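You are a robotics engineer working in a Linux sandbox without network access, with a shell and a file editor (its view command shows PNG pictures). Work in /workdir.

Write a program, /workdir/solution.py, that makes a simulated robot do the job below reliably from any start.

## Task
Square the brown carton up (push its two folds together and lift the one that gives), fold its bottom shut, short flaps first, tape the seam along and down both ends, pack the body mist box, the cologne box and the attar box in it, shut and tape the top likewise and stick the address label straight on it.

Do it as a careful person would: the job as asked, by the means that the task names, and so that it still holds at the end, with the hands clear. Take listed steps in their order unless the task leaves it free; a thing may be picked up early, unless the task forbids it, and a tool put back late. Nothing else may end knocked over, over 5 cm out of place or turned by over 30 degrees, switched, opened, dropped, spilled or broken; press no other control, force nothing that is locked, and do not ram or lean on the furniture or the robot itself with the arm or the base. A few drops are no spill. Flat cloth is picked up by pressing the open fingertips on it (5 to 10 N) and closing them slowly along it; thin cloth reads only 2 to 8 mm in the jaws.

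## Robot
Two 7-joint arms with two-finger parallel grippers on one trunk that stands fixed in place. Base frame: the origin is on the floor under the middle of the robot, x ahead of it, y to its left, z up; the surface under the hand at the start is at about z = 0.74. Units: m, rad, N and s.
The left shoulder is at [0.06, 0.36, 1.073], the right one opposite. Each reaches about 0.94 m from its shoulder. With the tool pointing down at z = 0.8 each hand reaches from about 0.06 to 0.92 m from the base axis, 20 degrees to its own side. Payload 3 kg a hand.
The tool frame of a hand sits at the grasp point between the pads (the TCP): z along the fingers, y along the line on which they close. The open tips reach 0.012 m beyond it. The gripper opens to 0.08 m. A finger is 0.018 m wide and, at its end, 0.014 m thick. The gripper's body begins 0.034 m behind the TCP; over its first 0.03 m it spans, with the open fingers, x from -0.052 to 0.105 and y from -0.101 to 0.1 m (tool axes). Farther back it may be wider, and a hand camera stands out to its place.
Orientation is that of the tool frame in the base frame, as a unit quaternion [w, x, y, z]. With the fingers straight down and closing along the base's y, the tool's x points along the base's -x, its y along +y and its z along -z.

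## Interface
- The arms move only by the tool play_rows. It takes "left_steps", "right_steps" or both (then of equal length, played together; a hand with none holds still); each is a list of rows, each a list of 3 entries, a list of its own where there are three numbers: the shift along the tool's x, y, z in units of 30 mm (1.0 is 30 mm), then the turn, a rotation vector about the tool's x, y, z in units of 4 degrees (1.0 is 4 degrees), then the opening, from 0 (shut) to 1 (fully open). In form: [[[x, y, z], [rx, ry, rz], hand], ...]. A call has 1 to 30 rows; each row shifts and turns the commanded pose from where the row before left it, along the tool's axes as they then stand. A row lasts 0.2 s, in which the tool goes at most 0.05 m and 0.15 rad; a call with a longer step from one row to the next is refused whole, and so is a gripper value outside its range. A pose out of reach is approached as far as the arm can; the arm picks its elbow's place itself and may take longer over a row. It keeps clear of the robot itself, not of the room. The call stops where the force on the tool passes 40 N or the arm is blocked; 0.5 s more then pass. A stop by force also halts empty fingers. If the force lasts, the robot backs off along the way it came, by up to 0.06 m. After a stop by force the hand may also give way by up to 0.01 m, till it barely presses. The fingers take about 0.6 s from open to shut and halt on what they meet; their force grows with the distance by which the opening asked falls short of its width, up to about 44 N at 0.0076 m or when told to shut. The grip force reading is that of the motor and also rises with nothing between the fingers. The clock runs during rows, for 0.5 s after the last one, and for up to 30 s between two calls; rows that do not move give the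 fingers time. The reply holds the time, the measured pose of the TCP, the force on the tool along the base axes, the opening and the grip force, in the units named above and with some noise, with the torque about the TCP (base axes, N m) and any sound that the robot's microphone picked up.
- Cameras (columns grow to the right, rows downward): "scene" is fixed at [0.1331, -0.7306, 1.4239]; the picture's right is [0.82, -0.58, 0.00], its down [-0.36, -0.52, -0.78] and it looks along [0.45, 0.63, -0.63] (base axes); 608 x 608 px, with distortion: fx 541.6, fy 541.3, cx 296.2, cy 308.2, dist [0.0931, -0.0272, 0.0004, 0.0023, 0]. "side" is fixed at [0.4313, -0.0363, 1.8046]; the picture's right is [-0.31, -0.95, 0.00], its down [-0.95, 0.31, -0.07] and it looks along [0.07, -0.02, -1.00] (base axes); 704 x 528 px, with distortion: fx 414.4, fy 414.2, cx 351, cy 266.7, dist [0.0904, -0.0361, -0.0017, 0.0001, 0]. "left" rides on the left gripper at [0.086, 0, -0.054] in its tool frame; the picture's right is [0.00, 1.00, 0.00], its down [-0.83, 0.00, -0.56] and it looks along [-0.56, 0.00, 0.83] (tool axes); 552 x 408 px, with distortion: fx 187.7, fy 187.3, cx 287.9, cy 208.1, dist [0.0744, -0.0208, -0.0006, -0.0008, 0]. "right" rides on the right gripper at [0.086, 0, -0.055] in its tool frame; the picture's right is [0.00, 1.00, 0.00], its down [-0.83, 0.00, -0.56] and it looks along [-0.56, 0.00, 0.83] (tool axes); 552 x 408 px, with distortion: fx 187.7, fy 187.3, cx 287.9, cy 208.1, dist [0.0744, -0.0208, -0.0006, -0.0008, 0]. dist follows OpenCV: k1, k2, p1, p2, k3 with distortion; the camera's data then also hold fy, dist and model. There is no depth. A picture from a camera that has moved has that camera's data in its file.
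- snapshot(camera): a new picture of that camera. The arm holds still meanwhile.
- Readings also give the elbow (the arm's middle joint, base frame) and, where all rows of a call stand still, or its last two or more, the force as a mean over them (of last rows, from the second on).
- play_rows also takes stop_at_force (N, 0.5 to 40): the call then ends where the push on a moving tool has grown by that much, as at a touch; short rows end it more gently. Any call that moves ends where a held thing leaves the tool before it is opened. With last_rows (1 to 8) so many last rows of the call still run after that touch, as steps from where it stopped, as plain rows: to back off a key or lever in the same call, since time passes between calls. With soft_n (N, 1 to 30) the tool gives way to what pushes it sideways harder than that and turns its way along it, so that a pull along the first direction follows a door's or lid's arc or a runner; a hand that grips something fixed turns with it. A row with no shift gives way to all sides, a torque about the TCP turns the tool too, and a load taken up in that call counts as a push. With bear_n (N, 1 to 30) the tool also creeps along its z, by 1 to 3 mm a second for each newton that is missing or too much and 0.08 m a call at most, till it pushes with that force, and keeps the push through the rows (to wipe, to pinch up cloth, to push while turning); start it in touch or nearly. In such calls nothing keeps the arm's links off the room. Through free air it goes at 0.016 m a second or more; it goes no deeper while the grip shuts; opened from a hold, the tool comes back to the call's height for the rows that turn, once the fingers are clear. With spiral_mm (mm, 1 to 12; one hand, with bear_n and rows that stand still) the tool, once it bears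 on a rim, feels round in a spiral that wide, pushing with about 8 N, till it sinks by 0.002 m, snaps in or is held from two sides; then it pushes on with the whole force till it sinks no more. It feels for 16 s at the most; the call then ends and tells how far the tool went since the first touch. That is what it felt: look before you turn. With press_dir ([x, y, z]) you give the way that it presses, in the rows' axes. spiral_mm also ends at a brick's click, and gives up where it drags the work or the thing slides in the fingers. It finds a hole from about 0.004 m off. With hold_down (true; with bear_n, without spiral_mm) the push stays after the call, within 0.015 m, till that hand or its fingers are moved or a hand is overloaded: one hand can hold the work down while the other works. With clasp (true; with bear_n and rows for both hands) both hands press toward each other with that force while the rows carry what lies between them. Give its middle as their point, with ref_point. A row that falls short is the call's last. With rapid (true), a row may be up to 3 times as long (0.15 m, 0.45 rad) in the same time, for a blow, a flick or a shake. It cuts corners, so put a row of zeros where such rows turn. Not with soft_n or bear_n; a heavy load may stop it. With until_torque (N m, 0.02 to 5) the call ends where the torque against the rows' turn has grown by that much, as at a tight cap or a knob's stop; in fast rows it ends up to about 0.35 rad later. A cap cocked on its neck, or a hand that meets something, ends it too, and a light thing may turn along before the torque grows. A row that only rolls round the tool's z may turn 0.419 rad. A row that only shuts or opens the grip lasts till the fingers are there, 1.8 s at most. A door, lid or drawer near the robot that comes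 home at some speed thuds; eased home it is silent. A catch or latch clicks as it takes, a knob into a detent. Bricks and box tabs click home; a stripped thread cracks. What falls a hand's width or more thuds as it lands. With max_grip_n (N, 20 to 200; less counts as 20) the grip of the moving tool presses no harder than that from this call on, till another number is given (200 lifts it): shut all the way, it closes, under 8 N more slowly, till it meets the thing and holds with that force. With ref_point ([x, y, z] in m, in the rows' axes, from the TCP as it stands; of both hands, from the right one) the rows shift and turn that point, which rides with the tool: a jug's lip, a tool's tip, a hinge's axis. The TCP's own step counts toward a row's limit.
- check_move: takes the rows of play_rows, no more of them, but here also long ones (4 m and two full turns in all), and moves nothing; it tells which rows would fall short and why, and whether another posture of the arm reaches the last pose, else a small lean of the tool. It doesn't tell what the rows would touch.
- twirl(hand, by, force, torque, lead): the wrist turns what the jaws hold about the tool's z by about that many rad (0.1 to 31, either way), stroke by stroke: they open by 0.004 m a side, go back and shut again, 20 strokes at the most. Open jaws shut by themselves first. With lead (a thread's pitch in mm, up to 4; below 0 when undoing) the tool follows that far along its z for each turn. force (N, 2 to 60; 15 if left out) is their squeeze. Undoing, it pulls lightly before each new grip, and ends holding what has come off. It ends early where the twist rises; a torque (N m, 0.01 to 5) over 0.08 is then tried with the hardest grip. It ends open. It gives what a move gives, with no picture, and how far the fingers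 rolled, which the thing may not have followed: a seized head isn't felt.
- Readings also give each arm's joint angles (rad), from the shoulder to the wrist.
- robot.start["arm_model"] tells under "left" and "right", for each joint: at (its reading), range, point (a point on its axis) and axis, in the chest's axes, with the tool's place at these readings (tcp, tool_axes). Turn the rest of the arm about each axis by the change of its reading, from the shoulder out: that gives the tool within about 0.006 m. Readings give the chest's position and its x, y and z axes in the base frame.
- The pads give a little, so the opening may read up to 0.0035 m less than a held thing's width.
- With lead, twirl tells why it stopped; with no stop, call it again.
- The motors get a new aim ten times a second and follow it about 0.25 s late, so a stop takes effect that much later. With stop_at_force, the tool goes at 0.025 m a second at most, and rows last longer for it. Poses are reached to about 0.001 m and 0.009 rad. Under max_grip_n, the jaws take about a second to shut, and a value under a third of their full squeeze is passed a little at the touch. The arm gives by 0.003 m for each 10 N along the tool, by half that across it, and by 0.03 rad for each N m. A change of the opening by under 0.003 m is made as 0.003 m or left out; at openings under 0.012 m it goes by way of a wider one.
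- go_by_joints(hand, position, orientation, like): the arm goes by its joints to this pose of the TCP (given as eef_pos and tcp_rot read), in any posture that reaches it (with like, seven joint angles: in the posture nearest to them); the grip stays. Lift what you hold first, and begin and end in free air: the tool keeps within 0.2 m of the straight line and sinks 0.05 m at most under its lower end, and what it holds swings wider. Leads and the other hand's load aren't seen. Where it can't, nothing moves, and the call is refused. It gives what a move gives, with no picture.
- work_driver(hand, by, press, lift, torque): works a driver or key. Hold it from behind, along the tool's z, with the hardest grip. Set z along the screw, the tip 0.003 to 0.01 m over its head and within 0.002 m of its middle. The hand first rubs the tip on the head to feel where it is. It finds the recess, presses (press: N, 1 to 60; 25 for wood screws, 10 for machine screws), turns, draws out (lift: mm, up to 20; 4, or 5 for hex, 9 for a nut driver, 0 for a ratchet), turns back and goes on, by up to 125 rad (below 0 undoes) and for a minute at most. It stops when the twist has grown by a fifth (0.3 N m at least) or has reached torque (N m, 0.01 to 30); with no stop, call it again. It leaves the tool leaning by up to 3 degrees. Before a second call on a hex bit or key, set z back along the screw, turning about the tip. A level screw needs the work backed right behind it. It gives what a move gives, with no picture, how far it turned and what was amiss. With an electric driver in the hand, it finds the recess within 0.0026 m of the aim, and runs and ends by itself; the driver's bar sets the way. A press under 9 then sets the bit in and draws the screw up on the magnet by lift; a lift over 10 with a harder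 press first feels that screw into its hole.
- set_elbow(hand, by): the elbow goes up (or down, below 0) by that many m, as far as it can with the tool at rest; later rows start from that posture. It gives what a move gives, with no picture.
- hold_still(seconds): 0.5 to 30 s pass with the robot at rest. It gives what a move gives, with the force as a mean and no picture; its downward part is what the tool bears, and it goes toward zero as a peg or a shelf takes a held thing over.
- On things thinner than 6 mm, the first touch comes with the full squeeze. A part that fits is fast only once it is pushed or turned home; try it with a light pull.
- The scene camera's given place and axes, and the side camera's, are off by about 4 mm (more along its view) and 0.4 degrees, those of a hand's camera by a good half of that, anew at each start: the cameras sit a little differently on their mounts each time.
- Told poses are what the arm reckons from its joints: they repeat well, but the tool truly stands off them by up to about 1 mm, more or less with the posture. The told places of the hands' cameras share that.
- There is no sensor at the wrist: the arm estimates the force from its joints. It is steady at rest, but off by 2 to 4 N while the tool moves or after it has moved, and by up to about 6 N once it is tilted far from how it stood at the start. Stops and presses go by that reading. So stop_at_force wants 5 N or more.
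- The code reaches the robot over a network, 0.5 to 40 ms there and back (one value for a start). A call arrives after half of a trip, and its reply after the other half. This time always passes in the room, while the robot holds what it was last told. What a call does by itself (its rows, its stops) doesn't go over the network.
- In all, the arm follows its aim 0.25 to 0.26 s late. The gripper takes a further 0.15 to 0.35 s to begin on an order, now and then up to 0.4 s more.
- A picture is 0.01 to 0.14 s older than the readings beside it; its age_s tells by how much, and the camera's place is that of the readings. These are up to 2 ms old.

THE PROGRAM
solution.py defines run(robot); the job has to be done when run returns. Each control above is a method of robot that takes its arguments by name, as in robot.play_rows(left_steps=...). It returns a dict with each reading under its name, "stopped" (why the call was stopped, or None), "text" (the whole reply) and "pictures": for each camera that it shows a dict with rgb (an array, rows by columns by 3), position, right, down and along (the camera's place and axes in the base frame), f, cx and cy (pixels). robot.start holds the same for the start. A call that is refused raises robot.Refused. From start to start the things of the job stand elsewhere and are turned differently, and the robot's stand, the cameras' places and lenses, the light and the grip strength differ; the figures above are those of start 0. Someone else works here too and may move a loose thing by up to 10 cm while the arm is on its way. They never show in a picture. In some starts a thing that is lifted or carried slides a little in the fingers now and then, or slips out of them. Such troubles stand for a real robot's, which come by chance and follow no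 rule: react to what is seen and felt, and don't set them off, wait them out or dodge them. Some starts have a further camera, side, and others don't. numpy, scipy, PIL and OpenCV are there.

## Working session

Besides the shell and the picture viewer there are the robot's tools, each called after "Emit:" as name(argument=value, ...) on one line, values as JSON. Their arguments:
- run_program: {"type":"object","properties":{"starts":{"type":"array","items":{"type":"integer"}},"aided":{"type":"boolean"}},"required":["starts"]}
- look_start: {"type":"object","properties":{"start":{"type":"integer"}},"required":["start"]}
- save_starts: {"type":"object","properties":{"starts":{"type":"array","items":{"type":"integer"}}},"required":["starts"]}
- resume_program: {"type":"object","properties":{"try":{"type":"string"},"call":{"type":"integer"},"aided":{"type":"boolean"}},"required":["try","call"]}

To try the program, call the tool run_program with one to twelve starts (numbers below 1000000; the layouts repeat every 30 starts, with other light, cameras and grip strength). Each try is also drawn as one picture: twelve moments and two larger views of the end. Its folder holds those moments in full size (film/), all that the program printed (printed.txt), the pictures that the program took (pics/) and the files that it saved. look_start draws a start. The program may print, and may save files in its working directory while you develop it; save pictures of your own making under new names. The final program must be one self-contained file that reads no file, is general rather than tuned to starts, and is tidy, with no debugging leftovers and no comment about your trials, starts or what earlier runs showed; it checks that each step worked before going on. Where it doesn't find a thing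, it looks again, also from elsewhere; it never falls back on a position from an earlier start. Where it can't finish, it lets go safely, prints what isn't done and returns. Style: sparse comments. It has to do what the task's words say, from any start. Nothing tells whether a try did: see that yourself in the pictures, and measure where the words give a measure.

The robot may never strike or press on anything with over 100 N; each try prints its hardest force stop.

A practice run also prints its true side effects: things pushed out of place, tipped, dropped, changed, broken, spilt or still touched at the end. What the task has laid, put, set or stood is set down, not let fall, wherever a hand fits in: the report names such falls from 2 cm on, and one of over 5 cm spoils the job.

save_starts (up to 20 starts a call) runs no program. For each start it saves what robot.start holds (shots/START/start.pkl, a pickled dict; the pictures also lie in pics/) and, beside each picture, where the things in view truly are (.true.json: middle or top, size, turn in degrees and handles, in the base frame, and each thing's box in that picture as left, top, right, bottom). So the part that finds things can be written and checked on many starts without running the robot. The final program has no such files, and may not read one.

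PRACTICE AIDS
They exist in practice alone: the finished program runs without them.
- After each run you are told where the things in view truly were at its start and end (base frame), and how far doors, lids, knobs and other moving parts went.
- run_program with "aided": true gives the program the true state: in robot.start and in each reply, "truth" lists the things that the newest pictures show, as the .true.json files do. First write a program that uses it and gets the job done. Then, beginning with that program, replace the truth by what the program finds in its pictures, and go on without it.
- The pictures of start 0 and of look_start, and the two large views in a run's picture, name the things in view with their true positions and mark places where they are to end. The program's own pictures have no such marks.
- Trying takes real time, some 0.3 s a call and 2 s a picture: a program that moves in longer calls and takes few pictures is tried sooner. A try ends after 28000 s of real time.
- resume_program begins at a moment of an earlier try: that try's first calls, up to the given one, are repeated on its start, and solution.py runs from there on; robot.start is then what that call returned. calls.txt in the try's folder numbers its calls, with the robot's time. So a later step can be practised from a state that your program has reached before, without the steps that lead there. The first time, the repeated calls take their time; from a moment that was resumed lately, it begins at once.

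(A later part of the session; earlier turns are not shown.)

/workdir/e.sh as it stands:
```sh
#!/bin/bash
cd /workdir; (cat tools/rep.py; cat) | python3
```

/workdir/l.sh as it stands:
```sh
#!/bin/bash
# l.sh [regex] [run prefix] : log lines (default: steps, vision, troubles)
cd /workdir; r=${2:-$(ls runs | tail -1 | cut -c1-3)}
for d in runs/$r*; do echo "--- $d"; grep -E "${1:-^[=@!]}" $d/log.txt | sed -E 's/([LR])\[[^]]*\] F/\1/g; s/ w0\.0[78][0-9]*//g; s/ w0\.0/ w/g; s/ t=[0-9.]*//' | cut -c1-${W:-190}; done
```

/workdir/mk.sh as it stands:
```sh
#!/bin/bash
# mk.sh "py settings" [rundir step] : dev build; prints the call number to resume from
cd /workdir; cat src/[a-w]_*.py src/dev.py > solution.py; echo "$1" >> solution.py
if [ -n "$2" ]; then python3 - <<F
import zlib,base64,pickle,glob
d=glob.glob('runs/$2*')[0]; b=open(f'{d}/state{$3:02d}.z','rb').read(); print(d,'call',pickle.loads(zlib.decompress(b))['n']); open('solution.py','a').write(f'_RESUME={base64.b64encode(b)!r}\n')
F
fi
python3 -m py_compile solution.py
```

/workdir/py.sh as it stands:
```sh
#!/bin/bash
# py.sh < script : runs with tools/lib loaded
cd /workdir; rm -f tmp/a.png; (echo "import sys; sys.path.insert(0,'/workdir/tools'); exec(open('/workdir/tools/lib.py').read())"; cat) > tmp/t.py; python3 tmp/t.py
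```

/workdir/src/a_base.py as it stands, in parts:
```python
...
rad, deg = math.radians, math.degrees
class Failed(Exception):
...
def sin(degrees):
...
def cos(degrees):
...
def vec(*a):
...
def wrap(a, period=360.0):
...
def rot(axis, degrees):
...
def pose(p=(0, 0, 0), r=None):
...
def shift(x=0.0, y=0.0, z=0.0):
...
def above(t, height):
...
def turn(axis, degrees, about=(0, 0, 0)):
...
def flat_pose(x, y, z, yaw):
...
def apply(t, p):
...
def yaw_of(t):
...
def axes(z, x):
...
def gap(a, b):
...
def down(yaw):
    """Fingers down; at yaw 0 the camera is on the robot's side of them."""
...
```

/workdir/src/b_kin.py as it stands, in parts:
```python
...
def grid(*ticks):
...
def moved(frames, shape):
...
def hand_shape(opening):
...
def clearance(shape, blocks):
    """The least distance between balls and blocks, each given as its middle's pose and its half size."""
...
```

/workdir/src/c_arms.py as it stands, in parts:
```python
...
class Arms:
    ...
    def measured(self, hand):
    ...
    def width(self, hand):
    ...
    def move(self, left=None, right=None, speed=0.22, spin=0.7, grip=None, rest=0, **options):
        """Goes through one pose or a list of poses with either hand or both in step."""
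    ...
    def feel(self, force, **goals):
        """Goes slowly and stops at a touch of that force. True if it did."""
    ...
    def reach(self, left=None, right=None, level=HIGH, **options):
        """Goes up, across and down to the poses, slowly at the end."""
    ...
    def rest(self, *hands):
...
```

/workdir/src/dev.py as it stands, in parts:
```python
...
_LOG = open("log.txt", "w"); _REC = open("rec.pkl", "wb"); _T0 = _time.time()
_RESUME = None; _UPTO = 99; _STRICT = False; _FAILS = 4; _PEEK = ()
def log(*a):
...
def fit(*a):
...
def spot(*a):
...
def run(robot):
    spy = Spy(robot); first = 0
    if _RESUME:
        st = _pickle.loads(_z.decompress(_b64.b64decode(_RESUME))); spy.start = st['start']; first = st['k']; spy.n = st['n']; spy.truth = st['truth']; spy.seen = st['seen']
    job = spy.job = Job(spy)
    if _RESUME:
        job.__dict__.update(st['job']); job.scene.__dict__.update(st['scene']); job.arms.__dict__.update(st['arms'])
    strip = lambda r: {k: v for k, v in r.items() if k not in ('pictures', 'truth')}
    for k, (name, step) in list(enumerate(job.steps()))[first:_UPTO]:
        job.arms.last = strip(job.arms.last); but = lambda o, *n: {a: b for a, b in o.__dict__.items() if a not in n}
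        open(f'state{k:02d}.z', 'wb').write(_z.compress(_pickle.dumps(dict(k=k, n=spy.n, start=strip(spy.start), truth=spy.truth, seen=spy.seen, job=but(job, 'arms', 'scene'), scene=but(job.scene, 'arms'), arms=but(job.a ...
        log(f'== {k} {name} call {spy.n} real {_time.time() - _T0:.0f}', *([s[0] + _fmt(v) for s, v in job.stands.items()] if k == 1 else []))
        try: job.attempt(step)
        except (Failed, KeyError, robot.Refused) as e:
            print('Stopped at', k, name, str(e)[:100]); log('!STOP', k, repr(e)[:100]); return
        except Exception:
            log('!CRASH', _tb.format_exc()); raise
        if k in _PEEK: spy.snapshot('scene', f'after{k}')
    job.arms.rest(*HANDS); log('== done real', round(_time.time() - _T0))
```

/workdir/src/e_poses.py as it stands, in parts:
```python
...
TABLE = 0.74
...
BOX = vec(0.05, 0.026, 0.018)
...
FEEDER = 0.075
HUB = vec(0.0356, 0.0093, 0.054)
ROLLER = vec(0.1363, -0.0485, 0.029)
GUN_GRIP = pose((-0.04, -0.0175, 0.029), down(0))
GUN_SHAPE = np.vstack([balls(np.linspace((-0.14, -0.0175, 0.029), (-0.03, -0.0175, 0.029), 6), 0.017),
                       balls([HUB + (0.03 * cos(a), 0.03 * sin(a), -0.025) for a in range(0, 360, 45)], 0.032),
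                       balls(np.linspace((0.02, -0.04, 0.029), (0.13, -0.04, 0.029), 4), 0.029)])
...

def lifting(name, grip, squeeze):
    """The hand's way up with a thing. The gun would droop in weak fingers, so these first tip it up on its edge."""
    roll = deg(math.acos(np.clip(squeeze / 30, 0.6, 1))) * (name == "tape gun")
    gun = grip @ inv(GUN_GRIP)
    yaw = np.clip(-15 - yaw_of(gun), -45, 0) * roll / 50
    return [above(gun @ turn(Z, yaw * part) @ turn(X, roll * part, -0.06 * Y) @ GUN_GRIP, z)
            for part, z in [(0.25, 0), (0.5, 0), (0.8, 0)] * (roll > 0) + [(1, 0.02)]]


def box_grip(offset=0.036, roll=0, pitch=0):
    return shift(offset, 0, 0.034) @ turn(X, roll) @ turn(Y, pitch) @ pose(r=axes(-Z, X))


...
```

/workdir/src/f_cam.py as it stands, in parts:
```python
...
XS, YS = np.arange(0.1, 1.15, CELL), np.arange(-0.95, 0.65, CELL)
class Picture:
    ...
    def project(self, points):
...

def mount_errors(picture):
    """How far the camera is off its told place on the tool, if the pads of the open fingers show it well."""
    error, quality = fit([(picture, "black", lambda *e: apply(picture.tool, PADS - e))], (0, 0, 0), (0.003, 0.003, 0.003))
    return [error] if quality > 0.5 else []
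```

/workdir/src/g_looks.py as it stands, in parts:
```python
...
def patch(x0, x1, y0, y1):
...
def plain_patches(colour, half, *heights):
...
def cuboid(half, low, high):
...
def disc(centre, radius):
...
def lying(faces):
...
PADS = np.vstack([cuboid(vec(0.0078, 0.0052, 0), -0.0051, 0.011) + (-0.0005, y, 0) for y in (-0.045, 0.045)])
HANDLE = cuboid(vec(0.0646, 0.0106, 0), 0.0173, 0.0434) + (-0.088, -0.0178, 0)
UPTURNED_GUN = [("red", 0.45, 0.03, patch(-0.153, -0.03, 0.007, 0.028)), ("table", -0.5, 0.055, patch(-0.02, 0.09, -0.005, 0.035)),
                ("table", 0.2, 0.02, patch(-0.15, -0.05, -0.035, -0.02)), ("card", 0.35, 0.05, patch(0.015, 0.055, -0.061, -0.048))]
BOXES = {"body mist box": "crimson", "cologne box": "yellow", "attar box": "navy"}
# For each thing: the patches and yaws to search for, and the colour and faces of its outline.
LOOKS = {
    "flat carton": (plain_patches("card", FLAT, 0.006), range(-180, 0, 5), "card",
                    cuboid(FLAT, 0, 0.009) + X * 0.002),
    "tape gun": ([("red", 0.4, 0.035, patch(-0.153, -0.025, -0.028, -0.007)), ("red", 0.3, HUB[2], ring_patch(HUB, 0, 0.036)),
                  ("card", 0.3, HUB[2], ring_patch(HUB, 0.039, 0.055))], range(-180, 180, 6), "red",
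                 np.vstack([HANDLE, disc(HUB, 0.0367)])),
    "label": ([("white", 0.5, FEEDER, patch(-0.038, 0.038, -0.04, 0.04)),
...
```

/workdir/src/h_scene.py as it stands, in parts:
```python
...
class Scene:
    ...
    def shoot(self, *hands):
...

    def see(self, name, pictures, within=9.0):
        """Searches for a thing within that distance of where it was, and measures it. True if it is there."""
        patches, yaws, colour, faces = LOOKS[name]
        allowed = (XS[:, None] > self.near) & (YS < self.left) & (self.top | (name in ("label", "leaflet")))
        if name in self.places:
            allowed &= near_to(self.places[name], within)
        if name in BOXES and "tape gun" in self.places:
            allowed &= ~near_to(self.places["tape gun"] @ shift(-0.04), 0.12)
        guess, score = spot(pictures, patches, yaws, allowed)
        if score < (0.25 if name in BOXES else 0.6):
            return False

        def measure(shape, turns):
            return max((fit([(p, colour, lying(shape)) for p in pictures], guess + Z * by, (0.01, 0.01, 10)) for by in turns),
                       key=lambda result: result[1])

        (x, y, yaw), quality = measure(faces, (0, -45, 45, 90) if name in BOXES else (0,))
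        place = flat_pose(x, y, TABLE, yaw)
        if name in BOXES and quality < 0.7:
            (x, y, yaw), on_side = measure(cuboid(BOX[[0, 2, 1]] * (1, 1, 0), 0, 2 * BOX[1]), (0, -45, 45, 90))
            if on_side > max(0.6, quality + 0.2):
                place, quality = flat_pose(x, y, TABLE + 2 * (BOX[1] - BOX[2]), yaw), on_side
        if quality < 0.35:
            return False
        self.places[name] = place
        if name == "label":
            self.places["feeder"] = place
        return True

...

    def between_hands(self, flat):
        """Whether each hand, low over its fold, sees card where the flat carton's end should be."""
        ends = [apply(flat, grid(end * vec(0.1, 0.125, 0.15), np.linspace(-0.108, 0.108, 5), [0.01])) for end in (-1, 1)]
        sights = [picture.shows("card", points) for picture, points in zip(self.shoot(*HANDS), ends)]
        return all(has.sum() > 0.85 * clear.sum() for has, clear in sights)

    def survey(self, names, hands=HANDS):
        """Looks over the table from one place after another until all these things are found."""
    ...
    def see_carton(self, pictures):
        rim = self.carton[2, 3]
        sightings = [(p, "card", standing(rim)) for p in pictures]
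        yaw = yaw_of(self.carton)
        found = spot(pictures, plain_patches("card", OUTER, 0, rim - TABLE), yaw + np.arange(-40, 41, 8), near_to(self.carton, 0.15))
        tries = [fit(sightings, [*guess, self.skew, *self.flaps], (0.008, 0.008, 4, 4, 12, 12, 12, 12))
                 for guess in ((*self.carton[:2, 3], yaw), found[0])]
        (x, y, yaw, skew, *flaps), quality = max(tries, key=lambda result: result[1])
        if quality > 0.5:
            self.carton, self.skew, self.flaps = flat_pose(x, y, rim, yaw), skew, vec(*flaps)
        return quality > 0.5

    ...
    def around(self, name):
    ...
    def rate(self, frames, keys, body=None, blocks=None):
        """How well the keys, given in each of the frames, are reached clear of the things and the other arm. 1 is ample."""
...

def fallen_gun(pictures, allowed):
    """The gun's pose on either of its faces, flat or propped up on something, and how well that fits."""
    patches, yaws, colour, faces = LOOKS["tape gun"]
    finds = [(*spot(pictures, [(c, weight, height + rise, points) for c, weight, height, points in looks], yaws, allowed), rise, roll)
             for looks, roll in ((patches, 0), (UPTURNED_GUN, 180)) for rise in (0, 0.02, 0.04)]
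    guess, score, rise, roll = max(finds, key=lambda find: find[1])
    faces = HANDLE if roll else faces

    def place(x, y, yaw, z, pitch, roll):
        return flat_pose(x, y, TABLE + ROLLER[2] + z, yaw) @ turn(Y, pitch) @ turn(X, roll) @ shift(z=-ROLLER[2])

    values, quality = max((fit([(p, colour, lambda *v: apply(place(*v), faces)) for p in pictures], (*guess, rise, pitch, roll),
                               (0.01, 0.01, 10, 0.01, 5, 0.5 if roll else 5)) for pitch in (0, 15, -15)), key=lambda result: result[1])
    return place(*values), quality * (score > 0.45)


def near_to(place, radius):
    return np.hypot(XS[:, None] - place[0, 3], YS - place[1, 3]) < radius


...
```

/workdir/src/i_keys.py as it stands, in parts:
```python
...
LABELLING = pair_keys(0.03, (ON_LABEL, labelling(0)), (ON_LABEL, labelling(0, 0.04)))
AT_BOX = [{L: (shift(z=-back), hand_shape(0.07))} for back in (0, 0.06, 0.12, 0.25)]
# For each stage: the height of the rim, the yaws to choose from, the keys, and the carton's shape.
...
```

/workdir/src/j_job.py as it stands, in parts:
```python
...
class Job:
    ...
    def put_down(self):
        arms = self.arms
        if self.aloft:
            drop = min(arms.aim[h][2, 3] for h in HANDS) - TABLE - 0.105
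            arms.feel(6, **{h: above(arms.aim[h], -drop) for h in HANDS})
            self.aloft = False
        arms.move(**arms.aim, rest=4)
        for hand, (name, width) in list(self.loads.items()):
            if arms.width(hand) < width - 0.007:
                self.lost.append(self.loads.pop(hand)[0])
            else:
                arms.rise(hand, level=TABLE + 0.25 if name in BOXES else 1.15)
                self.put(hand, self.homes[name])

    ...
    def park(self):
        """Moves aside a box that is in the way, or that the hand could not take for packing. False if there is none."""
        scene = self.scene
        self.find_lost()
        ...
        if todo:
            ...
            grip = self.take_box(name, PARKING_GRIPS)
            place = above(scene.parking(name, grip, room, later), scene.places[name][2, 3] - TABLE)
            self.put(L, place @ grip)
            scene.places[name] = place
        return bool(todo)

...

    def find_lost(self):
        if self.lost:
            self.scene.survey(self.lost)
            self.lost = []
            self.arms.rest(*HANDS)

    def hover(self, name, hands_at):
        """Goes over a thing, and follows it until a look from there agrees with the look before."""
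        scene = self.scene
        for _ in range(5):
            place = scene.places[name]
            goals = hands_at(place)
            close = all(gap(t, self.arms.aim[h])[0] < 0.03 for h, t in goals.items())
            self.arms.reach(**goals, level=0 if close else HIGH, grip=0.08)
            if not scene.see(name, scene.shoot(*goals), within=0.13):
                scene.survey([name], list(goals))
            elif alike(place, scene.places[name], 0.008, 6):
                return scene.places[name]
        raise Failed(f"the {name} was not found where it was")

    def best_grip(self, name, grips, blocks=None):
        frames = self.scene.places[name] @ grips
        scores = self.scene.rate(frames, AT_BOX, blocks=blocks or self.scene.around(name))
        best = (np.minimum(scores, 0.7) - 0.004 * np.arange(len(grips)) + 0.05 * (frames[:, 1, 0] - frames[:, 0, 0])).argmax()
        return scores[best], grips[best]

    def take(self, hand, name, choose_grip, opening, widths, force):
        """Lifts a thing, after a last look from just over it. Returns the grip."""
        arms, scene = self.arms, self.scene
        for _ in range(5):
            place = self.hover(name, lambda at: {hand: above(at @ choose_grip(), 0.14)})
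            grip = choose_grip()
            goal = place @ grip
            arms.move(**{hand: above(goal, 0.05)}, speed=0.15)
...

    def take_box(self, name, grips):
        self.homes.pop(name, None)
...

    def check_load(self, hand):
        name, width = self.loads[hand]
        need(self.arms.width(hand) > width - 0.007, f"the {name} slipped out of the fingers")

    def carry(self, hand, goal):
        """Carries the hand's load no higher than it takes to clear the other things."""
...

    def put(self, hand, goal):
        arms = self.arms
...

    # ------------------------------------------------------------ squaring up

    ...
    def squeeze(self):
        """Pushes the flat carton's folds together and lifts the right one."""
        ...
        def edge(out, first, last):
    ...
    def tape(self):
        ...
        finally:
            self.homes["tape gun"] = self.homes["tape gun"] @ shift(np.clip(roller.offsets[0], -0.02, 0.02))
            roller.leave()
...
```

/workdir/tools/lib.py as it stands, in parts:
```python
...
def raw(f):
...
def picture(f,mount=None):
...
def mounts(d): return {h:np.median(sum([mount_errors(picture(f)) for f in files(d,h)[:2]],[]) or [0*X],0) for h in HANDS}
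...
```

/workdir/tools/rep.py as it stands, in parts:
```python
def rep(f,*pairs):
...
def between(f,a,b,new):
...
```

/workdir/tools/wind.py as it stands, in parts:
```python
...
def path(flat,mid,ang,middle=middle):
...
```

```bash
cd /workdir && ./e.sh <<'E'
rep('g_looks.py','''("card", 0.35, 0.05, patch(0.015, 0.055, -0.061, -0.048))]''','''("card", 0.35, 0.05, patch(0.015, 0.055, -0.061, -0.048)),
                ("red", -0.5, 0.055, patch(0.01, 0.06, 0.01, 0.035))]''')
between('h_scene.py','def fallen_gun','def near_to','''def fallen_gun(pictures, allowed):
    """The gun's pose on either of its faces, flat or propped up on something, and how well that fits."""
    patches, yaws, colour, faces = LOOKS[GUN]
    finds = [(*spot(pictures, [(c, weight, height + rise, points) for c, weight, height, points in looks], yaws, allowed), rise, roll)
             for looks, roll in ((patches, 0), (UPTURNED_GUN, 180)) for rise in (0, 0.025)]
    guess, score, rise, roll = max(finds, key=lambda find: find[1])
    faces, spread = (HANDLE, 0.001) if roll else (faces, 5)

    def place(x, y, yaw, z, pitch, roll):
        return flat_pose(x, y, TABLE + ROLLER[2] + z, yaw) @ turn(Y, pitch) @ turn(X, roll) @ shift(z=-ROLLER[2])

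    sightings = [(p, colour, lambda *values: apply(place(*values), faces)) for p in pictures]
    values, quality = best_fit(sightings, [(*guess, rise, pitch, roll) for pitch in (0, 15, -15)], (0.01, 0.01, 10, 0.01, 5, spread))
    return place(*values), quality * (score > 0.45)


''')
rep('f_cam.py','def mount_errors','''def best_fit(sightings, guesses, spread):
    return max((fit(sightings, guess, spread) for guess in guesses), key=lambda result: result[1])


def mount_errors''')
between('h_scene.py','    def see(self','    def between_hands','''    def see(self, name, pictures, within=9.0):
        """Searches for a thing within that distance of where it was, and measures it. True if it is there."""
        allowed = (XS[:, None] > self.near) & (YS < self.left) & (self.top | (name in ("label", "leaflet")))
        if name in self.places:
            allowed &= near_to(self.places[name], within)
        if name in BOXES and GUN in self.places:
            allowed &= ~near_to(self.places[GUN] @ shift(-0.04), 0.12)
        fallen = name == GUN and name in self.places and len(pictures) > 1
        place, quality = fallen_gun(pictures, allowed) if fallen else lying_thing(name, pictures, allowed)
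        if quality < 0.35:
            return False
        self.places[name] = place
        if name == "label":
            self.places["feeder"] = place
        return True

    def still_there(self, name, hand):
        place, (_, _, colour, faces) = self.places[name], LOOKS[name]

        def slid(x, y, yaw):
            return apply(shift(x, y) @ turn(Z, yaw, place[:3, 3]) @ place, faces if place[2, 2] > 0 else HANDLE)

        (x, y, yaw), quality = fit([(p, colour, slid) for p in self.shoot(hand)], (0, 0, 0), (0.01, 0.01, 10))
        return quality > 0.3 and math.hypot(x, y) < 0.008 and abs(yaw) < 6

''')
rep('h_scene.py','def fallen_gun','''def lying_thing(name, pictures, allowed):
    """Where a thing lies and how well that fits. A box on its narrow side is placed by its top."""
    patches, yaws, colour, faces = LOOKS[name]
    guess, score = spot(pictures, patches, yaws, allowed)
    if score < (0.25 if name in BOXES else 0.6):
        return None, 0

    def measure(shape, height):
        guesses = [guess + Z * by for by in ((0, -45, 45, 90) if name in BOXES else (0,))]
        (x, y, yaw), quality = best_fit([(p, colour, lying(shape)) for p in pictures], guesses, (0.01, 0.01, 10))
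        return flat_pose(x, y, height, yaw), quality

    found = measure(faces, TABLE)
    if name in BOXES and found[1] < 0.7:
        on_side = measure(cuboid(BOX[[0, 2, 1]] * (1, 1, 0), 0, 2 * BOX[1]), TABLE + 2 * (BOX[1] - BOX[2]))
        if on_side[1] > max(0.6, found[1] + 0.2):
            return on_side
    return found


def fallen_gun''','''        tries = [fit(sightings, [*guess, self.skew, *self.flaps], (0.008, 0.008, 4, 4, 12, 12, 12, 12))
                 for guess in ((*self.carton[:2, 3], yaw), found[0])]
        (x, y, yaw, skew, *flaps), quality = max(tries, key=lambda result: result[1])
''','''        guesses = [(*guess, self.skew, *self.flaps) for guess in ((*self.carton[:2, 3], yaw), found[0])]
        (x, y, yaw, skew, *flaps), quality = best_fit(sightings, guesses, (0.008, 0.008, 4, 4, 12, 12, 12, 12))
''',"faces if place[2, 2] > 0 else HANDLE","faces")
rep('e_poses.py','HUB = vec(','GUN = "tape gun"\nHUB = vec(')
between('e_poses.py','def lifting(name','def box_grip','''def lifting(place, grip, squeeze):
    """The hand's way up with a thing. The gun would droop in weak fingers, so these first tip it up on its edge."""
    roll = deg(math.acos(np.clip(squeeze / 30, 0.6, 1))) * (grip is GUN_GRIP)
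    yaw = np.clip(-15 - yaw_of(place), -45, 0) * roll / 50
    return [above(place @ turn(Z, yaw * part) @ turn(X, roll * part, -0.06 * Y) @ grip, z)
            for part, z in [(0.25, 0), (0.5, 0), (0.8, 0)] * (roll > 0) + [(1, 0.02)]]


def fetching(camera, upturned):
    """A grip on the fallen gun, with the camera toward that end, and the hand's way to lay it down.

    An upturned gun is let hang by the end of its handle, and is drawn over its nose onto the other face.
    """
    if not upturned:
        grip = pose(GUN_GRIP[:3, 3], axes(-Z, camera))
        return grip, [above(grip, z) for z in (0.15, 0.02, 0)]
    end = vec(-0.133, *GUN_GRIP[1:3, 3])
    return pose(end, axes(Z, camera)), [
        pose((0.225 - 0.36 * sin(angle), end[1], 0.295 * cos(angle) + z), rot(Y, -tilt) @ axes(-Z, -camera))
        for angle, tilt, z in [(0, 0, 0.015), (0, 40, 0.01), *((a, 40 * cos(a), 0) for a in range(10, 81, 10)), (84.4, 0, 0)]]


''')
rep('i_keys.py','AT_BOX = ','''FETCHED_SHAPE = moved([pose(), shift(0.17)], GUN_SHAPE)
AT_GUN = [{R: (shift(z=-back), hand_shape(0.06))} for back in (0, 0.06)]
AT_BOX = ''')
rep('j_job.py',"for hand, (name, width) in list(self.loads.items()):","for hand, (name, width, _) in list(self.loads.items()):",
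"""            self.put(L, place @ grip)
            scene.places[name] = place
""","""            self.put(L, place)
""","""        name, width = self.loads[hand]
""","""        name, width, _ = self.loads[hand]
""",'''self.homes["tape gun"] @ shift(np.clip(roller.offsets[0], -0.02, 0.02))''','''self.homes["tape gun"] @ shift(-np.clip(roller.offsets[0], -0.02, 0.02))''')
between('j_job.py','    def find_lost','    def hover','''    def find_lost(self):
        if self.lost:
            self.scene.survey(self.lost)
            self.arms.rest(*HANDS)
            if GUN in self.lost:
                self.fetch_gun()
            self.lost = []

    def fetch_gun(self):
        """Brings the fallen gun back to its place, in more than one go if it has to be turned over or round."""
        arms, scene, home = self.arms, self.scene, self.homes[GUN]
        for _ in range(5):
            place, blocks, options = scene.places[GUN], scene.around(GUN), []
            if np.less(gap(place, home), (0.04, 0.25)).all():
                return
            for yaw, camera in itertools.product((0, 30, -30, 60, -60, 90), (-X, X)):
                goal, (grip, way) = home @ turn(Z, yaw), fetching(camera, place[2, 2] < 0)
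                score = min(0.5, *scene.rate([place @ grip, *goal @ way], AT_GUN, blocks=blocks))
                options.append((score - (clearance(moved(goal, FETCHED_SHAPE), blocks) < 0), place @ grip, goal @ way))
            _, grip, way = max(options, key=lambda option: option[0])
            arms.reach(right=above(grip, 0.05), grip=0.08)
            if self.grasp(R, grip, 0.06, (0.017, 0.036), 200 if place[2, 2] > 0 else 20):
                try:
                    arms.move(right=above(grip, 0.2), speed=0.08)
                    arms.reach(right=way[0], level=way[0][2, 3] + 0.09)
                    arms.move(right=way[:-1], speed=0.06)
                finally:
                    arms.feel(15, right=above(arms.aim[R], way[-1][2, 3] - arms.aim[R][2, 3]))
                    arms.grip([R], 0.05)
            scene.survey([GUN], [R])
        raise Failed("the fallen tape gun could not be brought back")

''')
between('j_job.py','    def take(self','    def take_box','''    def grasp(self, hand, goal, opening, widths, force):
        """From over the goal, feels down to it and shuts. Goes up again unless the fingers then hold such a width."""
        arms = self.arms
        arms.move(**{hand: above(goal, 0.035)}, speed=0.05, grip=opening, rest=1)
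        if not arms.feel(9, **{hand: goal}):
            arms.grip([hand], max(0, widths[0] - 0.02), force)
            if widths[0] < arms.width(hand) < widths[1]:
                return True
            arms.grip([hand], opening)
        arms.move(**{hand: above(goal, 0.05)}, speed=0.05)
        return False

    def take(self, hand, name, choose_grip, *fingers):
        """Lifts a thing, after a last look from just over it. Returns the grip."""
        arms = self.arms
        for _ in range(5):
            place = self.hover(name, lambda at: {hand: above(at @ choose_grip(), 0.14)})
            grip = choose_grip()
            arms.move(**{hand: above(place @ grip, 0.05)}, speed=0.15)
            if self.scene.still_there(name, hand) and self.grasp(hand, place @ grip, *fingers):
                self.loads[hand] = name, arms.width(hand), grip
                self.homes.setdefault(name, place)
                arms.move(**{hand: lifting(place, grip, arms.squeeze(hand))}, speed=0.04, spin=0.5)
                return grip
        raise Failed(f"the {name} could not be taken")

''')
between('j_job.py','    def put(self','    # ------------------------------------------------------------ squaring','''    def put(self, hand, place):
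        arms, (name, _, grip) = self.arms, self.loads[hand]
        way = lifting(place, grip, arms.squeeze(hand))[::-1]
        self.carry(hand, way[0])
        arms.move(**{hand: way}, speed=0.04, spin=0.5)
        arms.feel(8, **{hand: above(place @ grip, -0.001)})
        self.check_load(hand)
        arms.grip([hand], arms.width(hand) + 0.02)
        self.scene.places[name] = place
        del self.homes[name], self.loads[hand]
        arms.rise(hand, level=TABLE + 0.15)

''')
E
sed -i 's/"tape gun"/GUN/g' src/g_looks.py src/h_scene.py src/j_job.py; grep -n 'GUN =' src/*.py; ./mk.sh "_FAILS=3; _PEEK=(10,11)" 053_start5 10; grep -n "snapshot\|def _let_go2" src/dev.py | head -3
```

```text
src/e_poses.py:19:GUN = "tape gun"
src/g_looks.py:55:UPTURNED_GUN = [("red", 0.45, 0.03, patch(-0.153, -0.03, 0.007, 0.028)), ("table", -0.5, 0.055, patch(-0.02, 0.09, -0.005, 0.035)),
src/i_keys.py:17:WITH_GUN = np.vstack([hand_shape(0.02), moved(inv(GUN_GRIP), GUN_SHAPE)])
src/i_keys.py:41:AT_GUN = [{R: (shift(z=-back), hand_shape(0.06))} for back in (0, 0.06)]
runs/053_start5 call 421
56:    def snapshot(s, camera, tag=None):
57:        r = s.__getattr__("snapshot")(camera=camera); p = dict(r["pictures"][camera]); s.k += 1; tag = tag or _where()
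89:def _let_go2(self):
```

```bash
cd /workdir && ./e.sh <<'E'
rep('j_job.py',"""                    arms.feel(15, right=above(arms.aim[R], way[-1][2, 3] - arms.aim[R][2, 3]))
""","""                    if arms.width(R) > 0.015:
                        arms.feel(15, right=above(arms.aim[R], way[-1][2, 3] - arms.aim[R][2, 3]))
""")
E
./mk.sh "_FAILS=2; _PEEK=(10,11)" 053_start5 10
```

```text
runs/053_start5 call 421
```

Emit:
resume_program(try="runs/053_start5", call=421, aided=true)

```text
start 5: the program ran to its end; ended at 1047 s after 164 calls; force stops 0; side effects: body mist box was let fall 2 cm into its place; attar box was let fall 2 cm into its place; picture: runs/055_start5/film.png
truly, at the start (base frame, m): brown carton middle [0.41, -0.047, 0.742], turned -93.0 degrees; body mist box middle [0.335, 0.321, 0.758], turned 100.0 degrees; brown carton inside top [0.366, -0.045, 0.813], turned -93.0 degrees; cologne box middle [0.381, 0.169, 0.758], turned 66.0 degrees; attar box middle [0.605, 0.269, 0.758], turned -42.0 degrees; address label middle [0.557, 0.061, 0.815], turned -76.0 degrees; brown carton back top flap middle [0.49, -0.191, 0.751], turned to 0.0 degrees (shut 90.0, open 0.0); carton leaflet middle [0.802, -0.116, 0.873], turned -89.0 degrees; brown carton front top flap middle [0.496, -0.051, 0.742], turned to 0.0 degrees (shut 90.0, open 0.0); brown carton right top flap middle [0.484, -0.22, 0.744], turned to -0.0 degrees (shut 90.0, open 0.0); brown carton left top flap middle [0.494, -0.021, 0.748], turned to 0.0 degrees (shut 90.0, open 0.0); label feeder middle [0.599, 0.072, 0.777], turned -76.0 degrees; brown carton back wall middle [0.404, -0.186, 0.751], turned to 178.0 degrees (shut 90.0, open 0.0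); brown carton right wall middle [0.402, -0.217, 0.744], turned to 2.0 degrees (shut 90.0, open 0.0); brown carton left wall middle [0.412, -0.017, 0.748], turned to 2.0 degrees (shut 90.0, open 0.0); brown carton back bottom flap middle [0.317, -0.182, 0.751], turned to 0.0 degrees (shut 90.0, open 0.0)
truly, at the end (base frame, m): brown carton middle [0.434, 0.154, 0.792], turned -176.0 degrees; cologne box middle [0.485, 0.238, 0.765], turned 12.0 degrees; attar box middle [0.426, 0.232, 0.761], turned 4.0 degrees; address label middle [0.431, 0.193, 0.845], turned -86.0 degrees; brown carton back top flap middle [0.425, 0.262, 0.843], turned to 90.3 degrees (shut 90.0, open 0.0); brown carton left top flap middle [0.494, 0.231, 0.839], turned to 90.0 degrees (shut 90.0, open 0.0); brown carton front top flap middle [0.431, 0.19, 0.843], turned to 90.3 degrees (shut 90.0, open 0.0); brown carton right top flap middle [0.362, 0.221, 0.839], turned to 90.0 degrees (shut 90.0, open 0.0); brown carton back wall middle [0.423, 0.298, 0.792], turned to 90.1 degrees (shut 90.0, open 0.0); brown carton left wall middle [0.53, 0.234, 0.792], turned to 89.9 degrees (shut 90.0, open 0.0); red tape gun middle [0.512, -0.429, 0.769], turned 4.0 degrees; brown carton right wall middle [0.326, 0.218, 0.792], turned to 89.9 degrees (shut 90.0, open 0.0); brown carton left bottom flap middle [0.494, 0.231, 0.745], turned to 89.7 degrees (shut 90.0, open 0.0); brown carton back bottom flap middle [0.425, 0.262, 0.742], turned to 90.0 degrees (shut 90.0, open 0.0); brown carton front bottom flap middle [0.431, 0.19, 0.742], turned to 90.0 degrees (shut 90.0, open 0.0); label feeder middle [0.599, 0.072, 0.777], turned -76.0 degrees
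truly, parts that move: brown carton back top flap turns from 90 (shut) to 0 (open) degrees: 0 at the start, -5 to 90.3 on the way, 90.3 at the end; brown carton front top flap turns from 90 (shut) to 0 (open) degrees: 0 at the start, 0 to 90.4 on the way, 90.3 at the end; brown carton right top flap turns from 90 (shut) to 0 (open) degrees: -0 at the start, -0 to 95.1 on the way, 90 at the end; brown carton left top flap turns from 90 (shut) to 0 (open) degrees: 0 at the start, 0 to 95.3 on the way, 90 at the end; brown carton back wall turns from 90 (shut) to 0 (open) degrees: 178 at the start, 90.1 to 178 on the way, 90.1 at the end; brown carton right wall turns from 90 (shut) to 0 (open) degrees: 2 at the start, 2 to 89.9 on the way, 89.9 at the end; brown carton left wall turns from 90 (shut) to 0 (open) degrees: 2 at the start, 2 to 89.9 on the way, 89.9 at the end; brown carton back bottom flap turns from 90 (shut) to 0 (open) degrees: 0 at the start, 0 to 90.2 on the way, 90 at the end
```

```bash
cd /workdir && W=170 ./l.sh '^!|== done|@is_taped|@see tape|fetch_gun' | sed -E 's/stopped in.*\|/STOP |/' | head -50
```

```text
--- runs/055_start5
@see tape gun s0.89 0.94 (0.508,-0.434,4) err 1,0,0.0
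@is_taped 10 True
== done real 377
```

```bash
cd /workdir && ./e.sh <<'E'
rep('dev.py',"job.arms.__dict__.update(st['arms'])\n","job.arms.__dict__.update(st['arms'])\n    if _HOOK: job.arms.last = robot.start; job.arms.aim = {h: job.arms.measured(h) for h in HANDS}; job.arms.opening = {h: job.arms.width(h) for h in HANDS}; exec(_HOOK)\n","_RESUME = None;","_RESUME = _HOOK = None;")
E
grep -E '^.?#4(7[2-9]|8[0-2]) ' runs/054_start5/log.txt | cut -c1-50 | tr '\n' ';'; sed -n '478,481p' runs/054_start5/calls.txt | cut -c1-80; grep -E '^.?#4(5[7-9]|6[0-7]) ' runs/052_start5/log.txt | cut -c1-40 | tr '\n' ';'
```

```text
#473 put_down.let_go t=863.6 L[0.3951,0.225,0.8592;#474 back_off.let_go t=865.9 R[0.4703,-0.4487,1.02;#475 back_off.let_go t=867.5 L[0.3918,0.2292,0.878;#476 back_off.let_go t=869.2 R[0.4807,-0.3293,1.1];#477 back_off.let_go t=871.0 L[0.3902,0.229,1.0536;#478 back_off.let_go t=872.5 L[0.4795,0.3321,1.103;#479 measure_carton.settle t=875.6 L[0.4796,0.4063;#482 survey.find_lost t=880.6 L[0.4791,0.1969,1.12;478 872.5 s play_rows
479 875.6 s play_rows
480 875.7 s snapshot
481 875.9 s snapshot
!#457 tape.shut t=867.3 R[0.5324,-0.2763;#459 put_down.let_go t=869.6 L[0.3946,0.;#460 back_off.let_go t=872.0 R[0.532,-0.;#461 back_off.let_go t=873.5 L[0.391,0.2;#462 back_off.let_go t=876.9 R[0.4796,-0;#463 back_off.let_go/J t=878.7 R[0.4799,;#464 back_off.let_go t=881.1 L[0.3893,0.;#465 back_off.let_go t=882.5 L[0.4778,0.;#466 back_off.let_go/J t=883.7 L[0.4806,;#467 measure_carton.settle t=886.2 L[0.4;
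```

```bash
cd /workdir && ./mk.sh "_FAILS=1; _UPTO=11; _HOOK='job.lost=[GUN]; job.homes[GUN]=job.scene.places[GUN]; job.scene.carton=job.stands[\"top\"]; job.scene.flaps[:]=87,87,53,53'" 053_start5 10
```

```text
runs/053_start5 call 421
```

Emit:
resume_program(try="runs/054_start5", call=478, aided=true)

```text
start 5: the program ran to its end; ended at 1126 s after 102 calls; force stops 1, the hardest at 40 N; side effects: body mist box was let fall 2 cm into its place; attar box was let fall 2 cm into its place; picture: runs/056_start5/film.png
truly, at the start (base frame, m): brown carton middle [0.41, -0.047, 0.742], turned -93.0 degrees; body mist box middle [0.335, 0.321, 0.758], turned 100.0 degrees; brown carton inside top [0.366, -0.045, 0.813], turned -93.0 degrees; cologne box middle [0.381, 0.169, 0.758], turned 66.0 degrees; attar box middle [0.605, 0.269, 0.758], turned -42.0 degrees; address label middle [0.557, 0.061, 0.815], turned -76.0 degrees; brown carton back top flap middle [0.49, -0.191, 0.751], turned to 0.0 degrees (shut 90.0, open 0.0); carton leaflet middle [0.802, -0.116, 0.873], turned -89.0 degrees; brown carton front top flap middle [0.496, -0.051, 0.742], turned to 0.0 degrees (shut 90.0, open 0.0); brown carton right top flap middle [0.484, -0.22, 0.744], turned to -0.0 degrees (shut 90.0, open 0.0); brown carton left top flap middle [0.494, -0.021, 0.748], turned to 0.0 degrees (shut 90.0, open 0.0); label feeder middle [0.599, 0.072, 0.777], turned -76.0 degrees; brown carton back wall middle [0.404, -0.186, 0.751], turned to 178.0 degrees (shut 90.0, open 0.0); brown carton right wall middle [0.402, -0.217, 0.744], turned to 2.0 degrees (shut 90.0, open 0.0); brown carton left wall middle [0.412, -0.017, 0.748], turned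 to 2.0 degrees (shut 90.0, open 0.0); brown carton back bottom flap middle [0.317, -0.182, 0.751], turned to 0.0 degrees (shut 90.0, open 0.0)
truly, at the end (base frame, m): brown carton middle [0.433, 0.153, 0.792], turned -176.0 degrees; body mist box middle [0.373, 0.228, 0.765], turned 4.0 degrees; brown carton inside top [0.427, 0.225, 0.748], turned -176.0 degrees; cologne box middle [0.484, 0.238, 0.765], turned 13.0 degrees; attar box middle [0.425, 0.232, 0.761], turned 4.0 degrees; address label middle [0.557, 0.061, 0.815], turned -76.0 degrees; brown carton back top flap middle [0.424, 0.268, 0.865], turned to 53.0 degrees (shut 90.0, open 0.0); brown carton left top flap middle [0.493, 0.23, 0.841], turned to 87.0 degrees (shut 90.0, open 0.0); brown carton front top flap middle [0.431, 0.182, 0.865], turned to 53.0 degrees (shut 90.0, open 0.0); brown carton right top flap middle [0.361, 0.22, 0.841], turned to 87.0 degrees (shut 90.0, open 0.0); brown carton back wall middle [0.422, 0.297, 0.792], turned to 90.1 degrees (shut 90.0, open 0.0); brown carton left wall middle [0.529, 0.233, 0.792], turned to 89.9 degrees (shut 90.0, open 0.0); red tape gun middle [0.498, -0.446, 0.789], turned -58.0 degrees; brown carton right wall middle [0.326, 0.217, 0.792], turned to 89.9 degrees (shut 90.0, open 0.0); brown carton left bottom flap middle [0.493, 0.23, 0.745], turned to 89.7 degrees (shut 90.0, open 0.0); brown carton back bottom flap middle [0.425, 0.261, 0.742], turned to 90.0 degrees (shut 90.0, open 0.0)
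truly, parts that move: brown carton back top flap turns from 90 (shut) to 0 (open) degrees: 0 at the start, -5.5 to 90.3 on the way, 53 at the end; brown carton front top flap turns from 90 (shut) to 0 (open) degrees: 0 at the start, 0 to 90.3 on the way, 53 at the end; brown carton right top flap turns from 90 (shut) to 0 (open) degrees: -0 at the start, -0 to 94.6 on the way, 87 at the end; brown carton left top flap turns from 90 (shut) to 0 (open) degrees: 0 at the start, 0 to 95.1 on the way, 87 at the end; brown carton back wall turns from 90 (shut) to 0 (open) degrees: 178 at the start, 90.1 to 178 on the way, 90.1 at the end; brown carton right wall turns from 90 (shut) to 0 (open) degrees: 2 at the start, 2 to 89.9 on the way, 89.9 at the end; brown carton left wall turns from 90 (shut) to 0 (open) degrees: 2 at the start, 2 to 89.9 on the way, 89.9 at the end; brown carton back bottom flap turns from 90 (shut) to 0 (open) degrees: 0 at the start, 0 to 90.2 on the way, 90 at the end
Stopped at 10 shutting and taping the top Failed('the fallen tape gun could not be brought back')
```

```bash
cd /workdir && W=170 ./l.sh '^!|== done|@is_taped|@see tape|fetch_gun.*gun=|@still' | sed -E 's/stopped in.*\|/STOP |/' | head -50
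```

```text
--- runs/056_start5
@see tape gun s0.80 s0.59 s0.55 s0.55 0.77 0.82 0.79 (0.442,-0.540,24) err 0,1,-0.1
#436 grasp.fetch_gun R[2,-1,0] w218 | gun=[441,-539,769]y24t0
#437 fetch_gun.find_lost R[2,-1,-4] w218 | gun=[441,-539,968]y24t0
#438 fetch_gun.find_lost R[2,-1,-4] w218 | gun=[441,-539,1010]y24t0
#439 fetch_gun.find_lost R[2,-2,-5] w218 | gun=[506,-432,1010]y4t1
#440 fetch_gun.find_lost R[4,1,-3] w218 | gun=[506,-433,920]y4t1
!#441 fetch_gun.find_lost R[4,-1,0] w heard: thud STOP | gun=[508,-494,
!FAILED stopped in row 9 (right hand): the held thing left the tool; the comma park find_lost fetch_gun
@see tape gun s0.50 s0.42 s0.57 s0.55 0.59 0.55 0.56 (0.513,-0.513,11) err 5,-19,0.2
#461 fetch_gun.find_lost R[3,-2,-2] w34 | gun=[492,-499,881]y11t90
#462 fetch_gun.find_lost R[2,-2,-3] w34 | gun=[405,-516,1001]y11t90
#463 fetch_gun.find_lost R[2,-2,-2] w34 | gun=[614,-626,1000]y-46t90
#464 fetch_gun.find_lost/J R[2,-2,-3] w34 | gun=[617,-624,1000]y-52t90
#465 fetch_gun.find_lost R[2,-2,-1] w34 | gun=[616,-624,909]y-51t90
#466 fetch_gun.find_lost R[3,-3,1] w34 | gun=[542,-516,856]y-56t90
#467 fetch_gun.find_lost R[5,-3,4] w34 | gun=[504,-458,798]y-56t90
#468 fetch_gun.find_lost R[2,-2,3] w34 | gun=[503,-457,794]y-56t90
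#469 fetch_gun.find_lost R[2,-3,2] w5 | gun=[496,-447,789]y-56t90
@see tape gun s0.49 s0.46 s0.62 s0.60 0.38 0.48 0.31 (0.504,-0.456,-54) err 8,-9,1.6
#477 grasp.fetch_gun R[2,-2,2] w599 | gun=[498,-446,789]y-58t90
!#478 grasp.fetch_gun R[3,-2,0] w599 stopped in row 7 (right hand): the force on the tool passed its limit at 40 N (the readings are from after the stop); the commanded p
@see tape gun s0.49 s0.46 s0.62 s0.60 0.42 0.47 0.37 (0.472,-0.470,-58) err -26,-24,0.2
@see tape gun s0.49 s0.46 s0.62 s0.60 0.39 0.33 0.35 (0.516,-0.463,-37) err 18,-17,20.8
@see tape gun s0.49 s0.46 s0.62 s0.60 0.37 0.42 0.37 (0.476,-0.465,-55) err -22,-19,2.8
@see tape gun s0.49 s0.46 s0.62 s0.60 0.39 0.45 0.36 (0.471,-0.469,-58) err -27,-23,-0.1
!FAILED the fallen tape gun could not be brought back park find_lost fetch_gun
!STOP 10 KeyError(Failed('the fallen tape gun could not be brought back'))
```

```bash
cd /workdir && ./e.sh <<'E'
between('g_looks.py','HANDLE = cuboid','BOXES = {','')
rep('g_looks.py','np.vstack([HANDLE, disc(HUB, 0.0367)])','np.vstack([cuboid(vec(0.0646, 0.0106, 0), -0.013, 0.013) + HANDLE, disc(HUB, 0.0367)])')
rep('e_poses.py','HUB = vec(','HANDLE = vec(-0.088, -0.0178, 0.0303)\nHUB = vec(')
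between('h_scene.py','def fallen_gun','def near_to','''def fallen_gun(pictures, allowed):
    """The gun's pose on any side, flat or propped up. Its handle is measured; the rest is where it hides the table."""
    bar = vec(0.0646, 0.012, 0)
    (guess, score), height = max(((spot(pictures, plain_patches("red", bar, height), range(-90, 90, 6), allowed), height)
                                  for height in (0.025, 0.05, 0.075)), key=lambda find: find[0][1])

    def handle(x, y, yaw, z, pitch):
        return flat_pose(x, y, TABLE + z, yaw) @ turn(Y, pitch)

    sightings = [(p, "red", lambda *values: apply(handle(*values), cuboid(bar, -0.012, 0.012))) for p in pictures]
    values, quality = best_fit(sightings, [(*guess, height, pitch) for pitch in (0, 15, -15)], (0.01, 0.01, 10, 0.01, 5))
    rims = np.vstack([disc(HUB - Z * z, 0.053) for z in (0, 0.046)] + [disc(ROLLER + Z * z, 0.01) for z in (-0.022, 0.022)])
    places = [handle(*values) @ turn(Z, yaw) @ turn(X, roll) @ pose(-HANDLE) for yaw, roll in grid((0, 180), range(0, 360, 90))]
    return min(places, key=lambda t: share(pictures, "table", apply(t, rims)).mean()), quality * (score > 0.3)


''')
rep('h_scene.py','    rims = np','    body = np','apply(t, rims)','apply(t, body)')
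E
cat > tools/evalg.py <<'E'
import sys; sys.path.insert(0,'/workdir/tools'); exec(open('/workdir/tools/lib.py').read())
_s,_sh=spot,share
def spot(*a):
    r=_s(*a); Q.append(round(r[1],2)); return r
def share(p,c,pts):
    r=_sh(p,c,pts)
    if c=='table': T.append(round(float(r.mean()),2))
    return r
def show(d,fs):
    global Q,T; Q=[]; T=[]
    ps=[picture(f[:-4]+'.pkl',mounts(d)) for f in fs]; t=raw(fs[-1][:-4]+'.pkl')['truth']['red tape gun']
    P,q=fallen_gun(ps,(XS[:,None]>0.23)&(YS<0.5)&(XS[:,None]<0.95))
    print(d[5:8],len(fs),max(Q),f'q{q:.2f}',sorted(T)[:3],((apply(P,Z*.029)-t['centre'])*1000).round(),round(wrap(yaw_of(P)-t['yaw'])),round(deg(math.acos(P[2,2]))),t['tilt'],P[2,:2].round(2))
for d in 'runs/052_start5','runs/054_start5':
    fs=sorted(glob.glob(d+'/d*find_lost*.png'))[-8:]
    for sel in fs[:4],fs[1:4:2]: show(d,sel)
d='runs/056_start5'; fs=sorted(glob.glob(d+'/d*survey.find_lost*.png')); show(d,fs[:4]); show(d,fs[4:8]); show(d,sorted(glob.glob(d+'/d*survey.fetch*.png'))[-2:])
for d in 'runs/053_start5','runs/053_start9','runs/053_start3','runs/053_start7': show(d,sorted(glob.glob(d+'/d*.png'))[:4])
E
python3 tools/evalg.py
```

```text
052 4 0.58 q0.70 [0.11, 0.29, 0.34] [ 5. -4.  5.] 3 16 24 [-0.27 -0.  ]
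052 2 0.67 q0.59 [0.19, 0.27, 0.31] [-15.  19.  -5.] -2 90 24 [-0.16 -0.99]
054 4 0.69 q0.48 [0.24, 0.3, 0.33] [-15. -14.  -1.] -2 90 176 [ 0.34 -0.94]
054 2 0.69 q0.48 [0.24, 0.31, 0.41] [-15. -14.  -1.] -2 90 176 [ 0.34 -0.94]
056 4 0.78 q0.88 [0.08, 0.25, 0.26] [ 1.  0. -6.] -1 4 0 [-0.07  0.  ]
056 4 0.64 q0.74 [0.18, 0.45, 0.52] [1. 2. 8.] 1 90 90 [0.17 0.99]
056 2 0.69 q0.73 [0.12, 0.36, 0.47] [ 1. -1.  9.] 1 90 90 [ 0.43 -0.9 ]
053 4 0.6 q0.79 [0.03, 0.34, 0.4] [1. 1. 2.] -1 0 0 [0.01 0.  ]
053 4 0.7 q0.93 [0.03, 0.25, 0.48] [-2.  2. -2.] 1 0 0 [-0.  0.]
053 4 0.76 q0.87 [0.1, 0.26, 0.26] [ 1. -1. -4.] 0 4 0 [-0.07  0.  ]
053 4 0.71 q0.87 [0.13, 0.39, 0.54] [ 0.  3. -1.] 2 2 0 [0.03 0.  ]
```

```bash
cd /workdir && ./py.sh <<'E'
d='runs/054_start5'; fs=sorted(glob.glob(d+'/d*find_lost*.png'))[-8:][:4]
ps=[picture(f[:-4]+'.pkl',mounts(d)) for f in fs]; t=raw(fs[-1][:-4]+'.pkl')['truth']['red tape gun']
T=flat_pose(*t['centre'],t['yaw'])@turn(Y,-4)@turn(X,180)@shift(z=-.029); ims=[]
for f,p in zip(fs,ps):
    c=p.project(apply(T,HANDLE)).astype(int); print(c)
    if not(-60<c[0]<600 and -60<c[1]<460): continue
    im=cv2.imread(f); m=cv2.cvtColor(np.uint8(p.masks['red']*200+55*(1-p.clear)),cv2.COLOR_GRAY2BGR); row=[]
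    for a in im,m:
        a=cv2.resize(cv2.copyMakeBorder(a,200,200,200,200,0)[c[1]+160:c[1]+240,c[0]+140:c[0]+260],None,fx=3,fy=3)
        for q in p.project(apply(T,cuboid(vec(0.0646,0.012,0),-.012,.012)+HANDLE)): cv2.polylines(a,[np.int32((q-c+(60,40)+.33)*3)],1,(0,255,0))
        row.append(a)
    ims.append(np.vstack(row))
cv2.imwrite('tmp/a.png',np.hstack(ims))
E
```

```text
[-19 137]
[165 135]
[-45  87]
[248  63]
```

View /workdir/tmp/a.png

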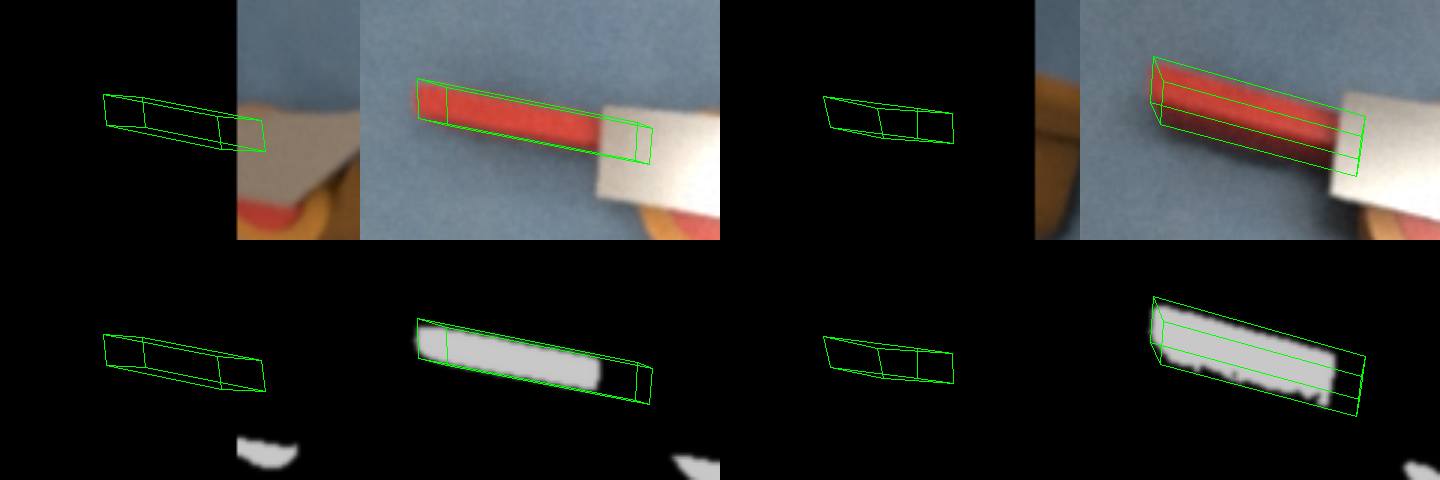

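```bash
cd /workdir && ./e.sh <<'E'
between('h_scene.py','    def handle(x','def near_to','''    def middle(x, y, yaw, z, pitch):
        return flat_pose(x, y, TABLE + z, yaw) @ turn(Y, pitch)

    def handle(half, *values):
        return apply(middle(*values), cuboid(vec(half, 0.011, 0), -0.012, 0.012))

    guesses = [(0.06, *guess, height, pitch) for pitch in (0, 15, -15)]
    (half, *values), quality = best_fit([(p, "red", handle) for p in pictures], guesses, (0.01, 0.01, 0.01, 10, 0.01, 5))
    body = np.vstack([disc(HUB - Z * z, 0.053) for z in (0, 0.046)] + [disc(ROLLER + Z * z, 0.01) for z in (-0.022, 0.022)])
    places = [middle(*values) @ turn(Z, yaw) @ turn(X, roll) @ pose(X * (bar[0] - half) - HANDLE)
              for yaw, roll in grid((0, 180), range(0, 360, 90))]
    return min(places, key=lambda t: share(pictures, "table", apply(t, body)).mean()), quality * (score > 0.3)


''')
E
python3 tools/evalg.py
```

```text
052 4 0.58 q0.76 [0.23, 0.27, 0.42] [-3. -4. 15.] 0 12 24 [-0.21 -0.  ]
052 2 0.67 q0.78 [0.07, 0.24, 0.31] [-2.  4. -5.] -2 20 24 [-0.35 -0.  ]
054 4 0.69 q0.81 [0.01, 0.21, 0.36] [-0. -0. -3.] 0 178 176 [0.03 0.  ]
054 2 0.69 q0.85 [0.0, 0.27, 0.34] [-0. -0. -3.] 0 178 176 [0.03 0.  ]
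056 4 0.78 q0.91 [0.01, 0.26, 0.26] [0. 1. 1.] 0 0 0 [0. 0.]
056 4 0.64 q0.72 [0.22, 0.47, 0.48] [1. 3. 7.] 1 90 90 [0.16 0.99]
056 2 0.69 q0.48 [0.3, 0.48, 0.52] [22. 34. -0.] 2 15 90 [0.27 0.  ]
053 4 0.6 q0.89 [0.07, 0.34, 0.36] [ 1. -1.  3.] -1 2 0 [0.03 0.  ]
053 4 0.7 q0.97 [0.03, 0.29, 0.48] [-2.  1. -2.] 1 1 0 [0.01 0.  ]
053 4 0.76 q0.92 [0.03, 0.26, 0.26] [-1. -1.  1.] 0 0 0 [-0.  0.]
053 4 0.71 q0.93 [0.09, 0.35, 0.52] [-1.  2.  1.] 2 3 0 [0.05 0.  ]
```

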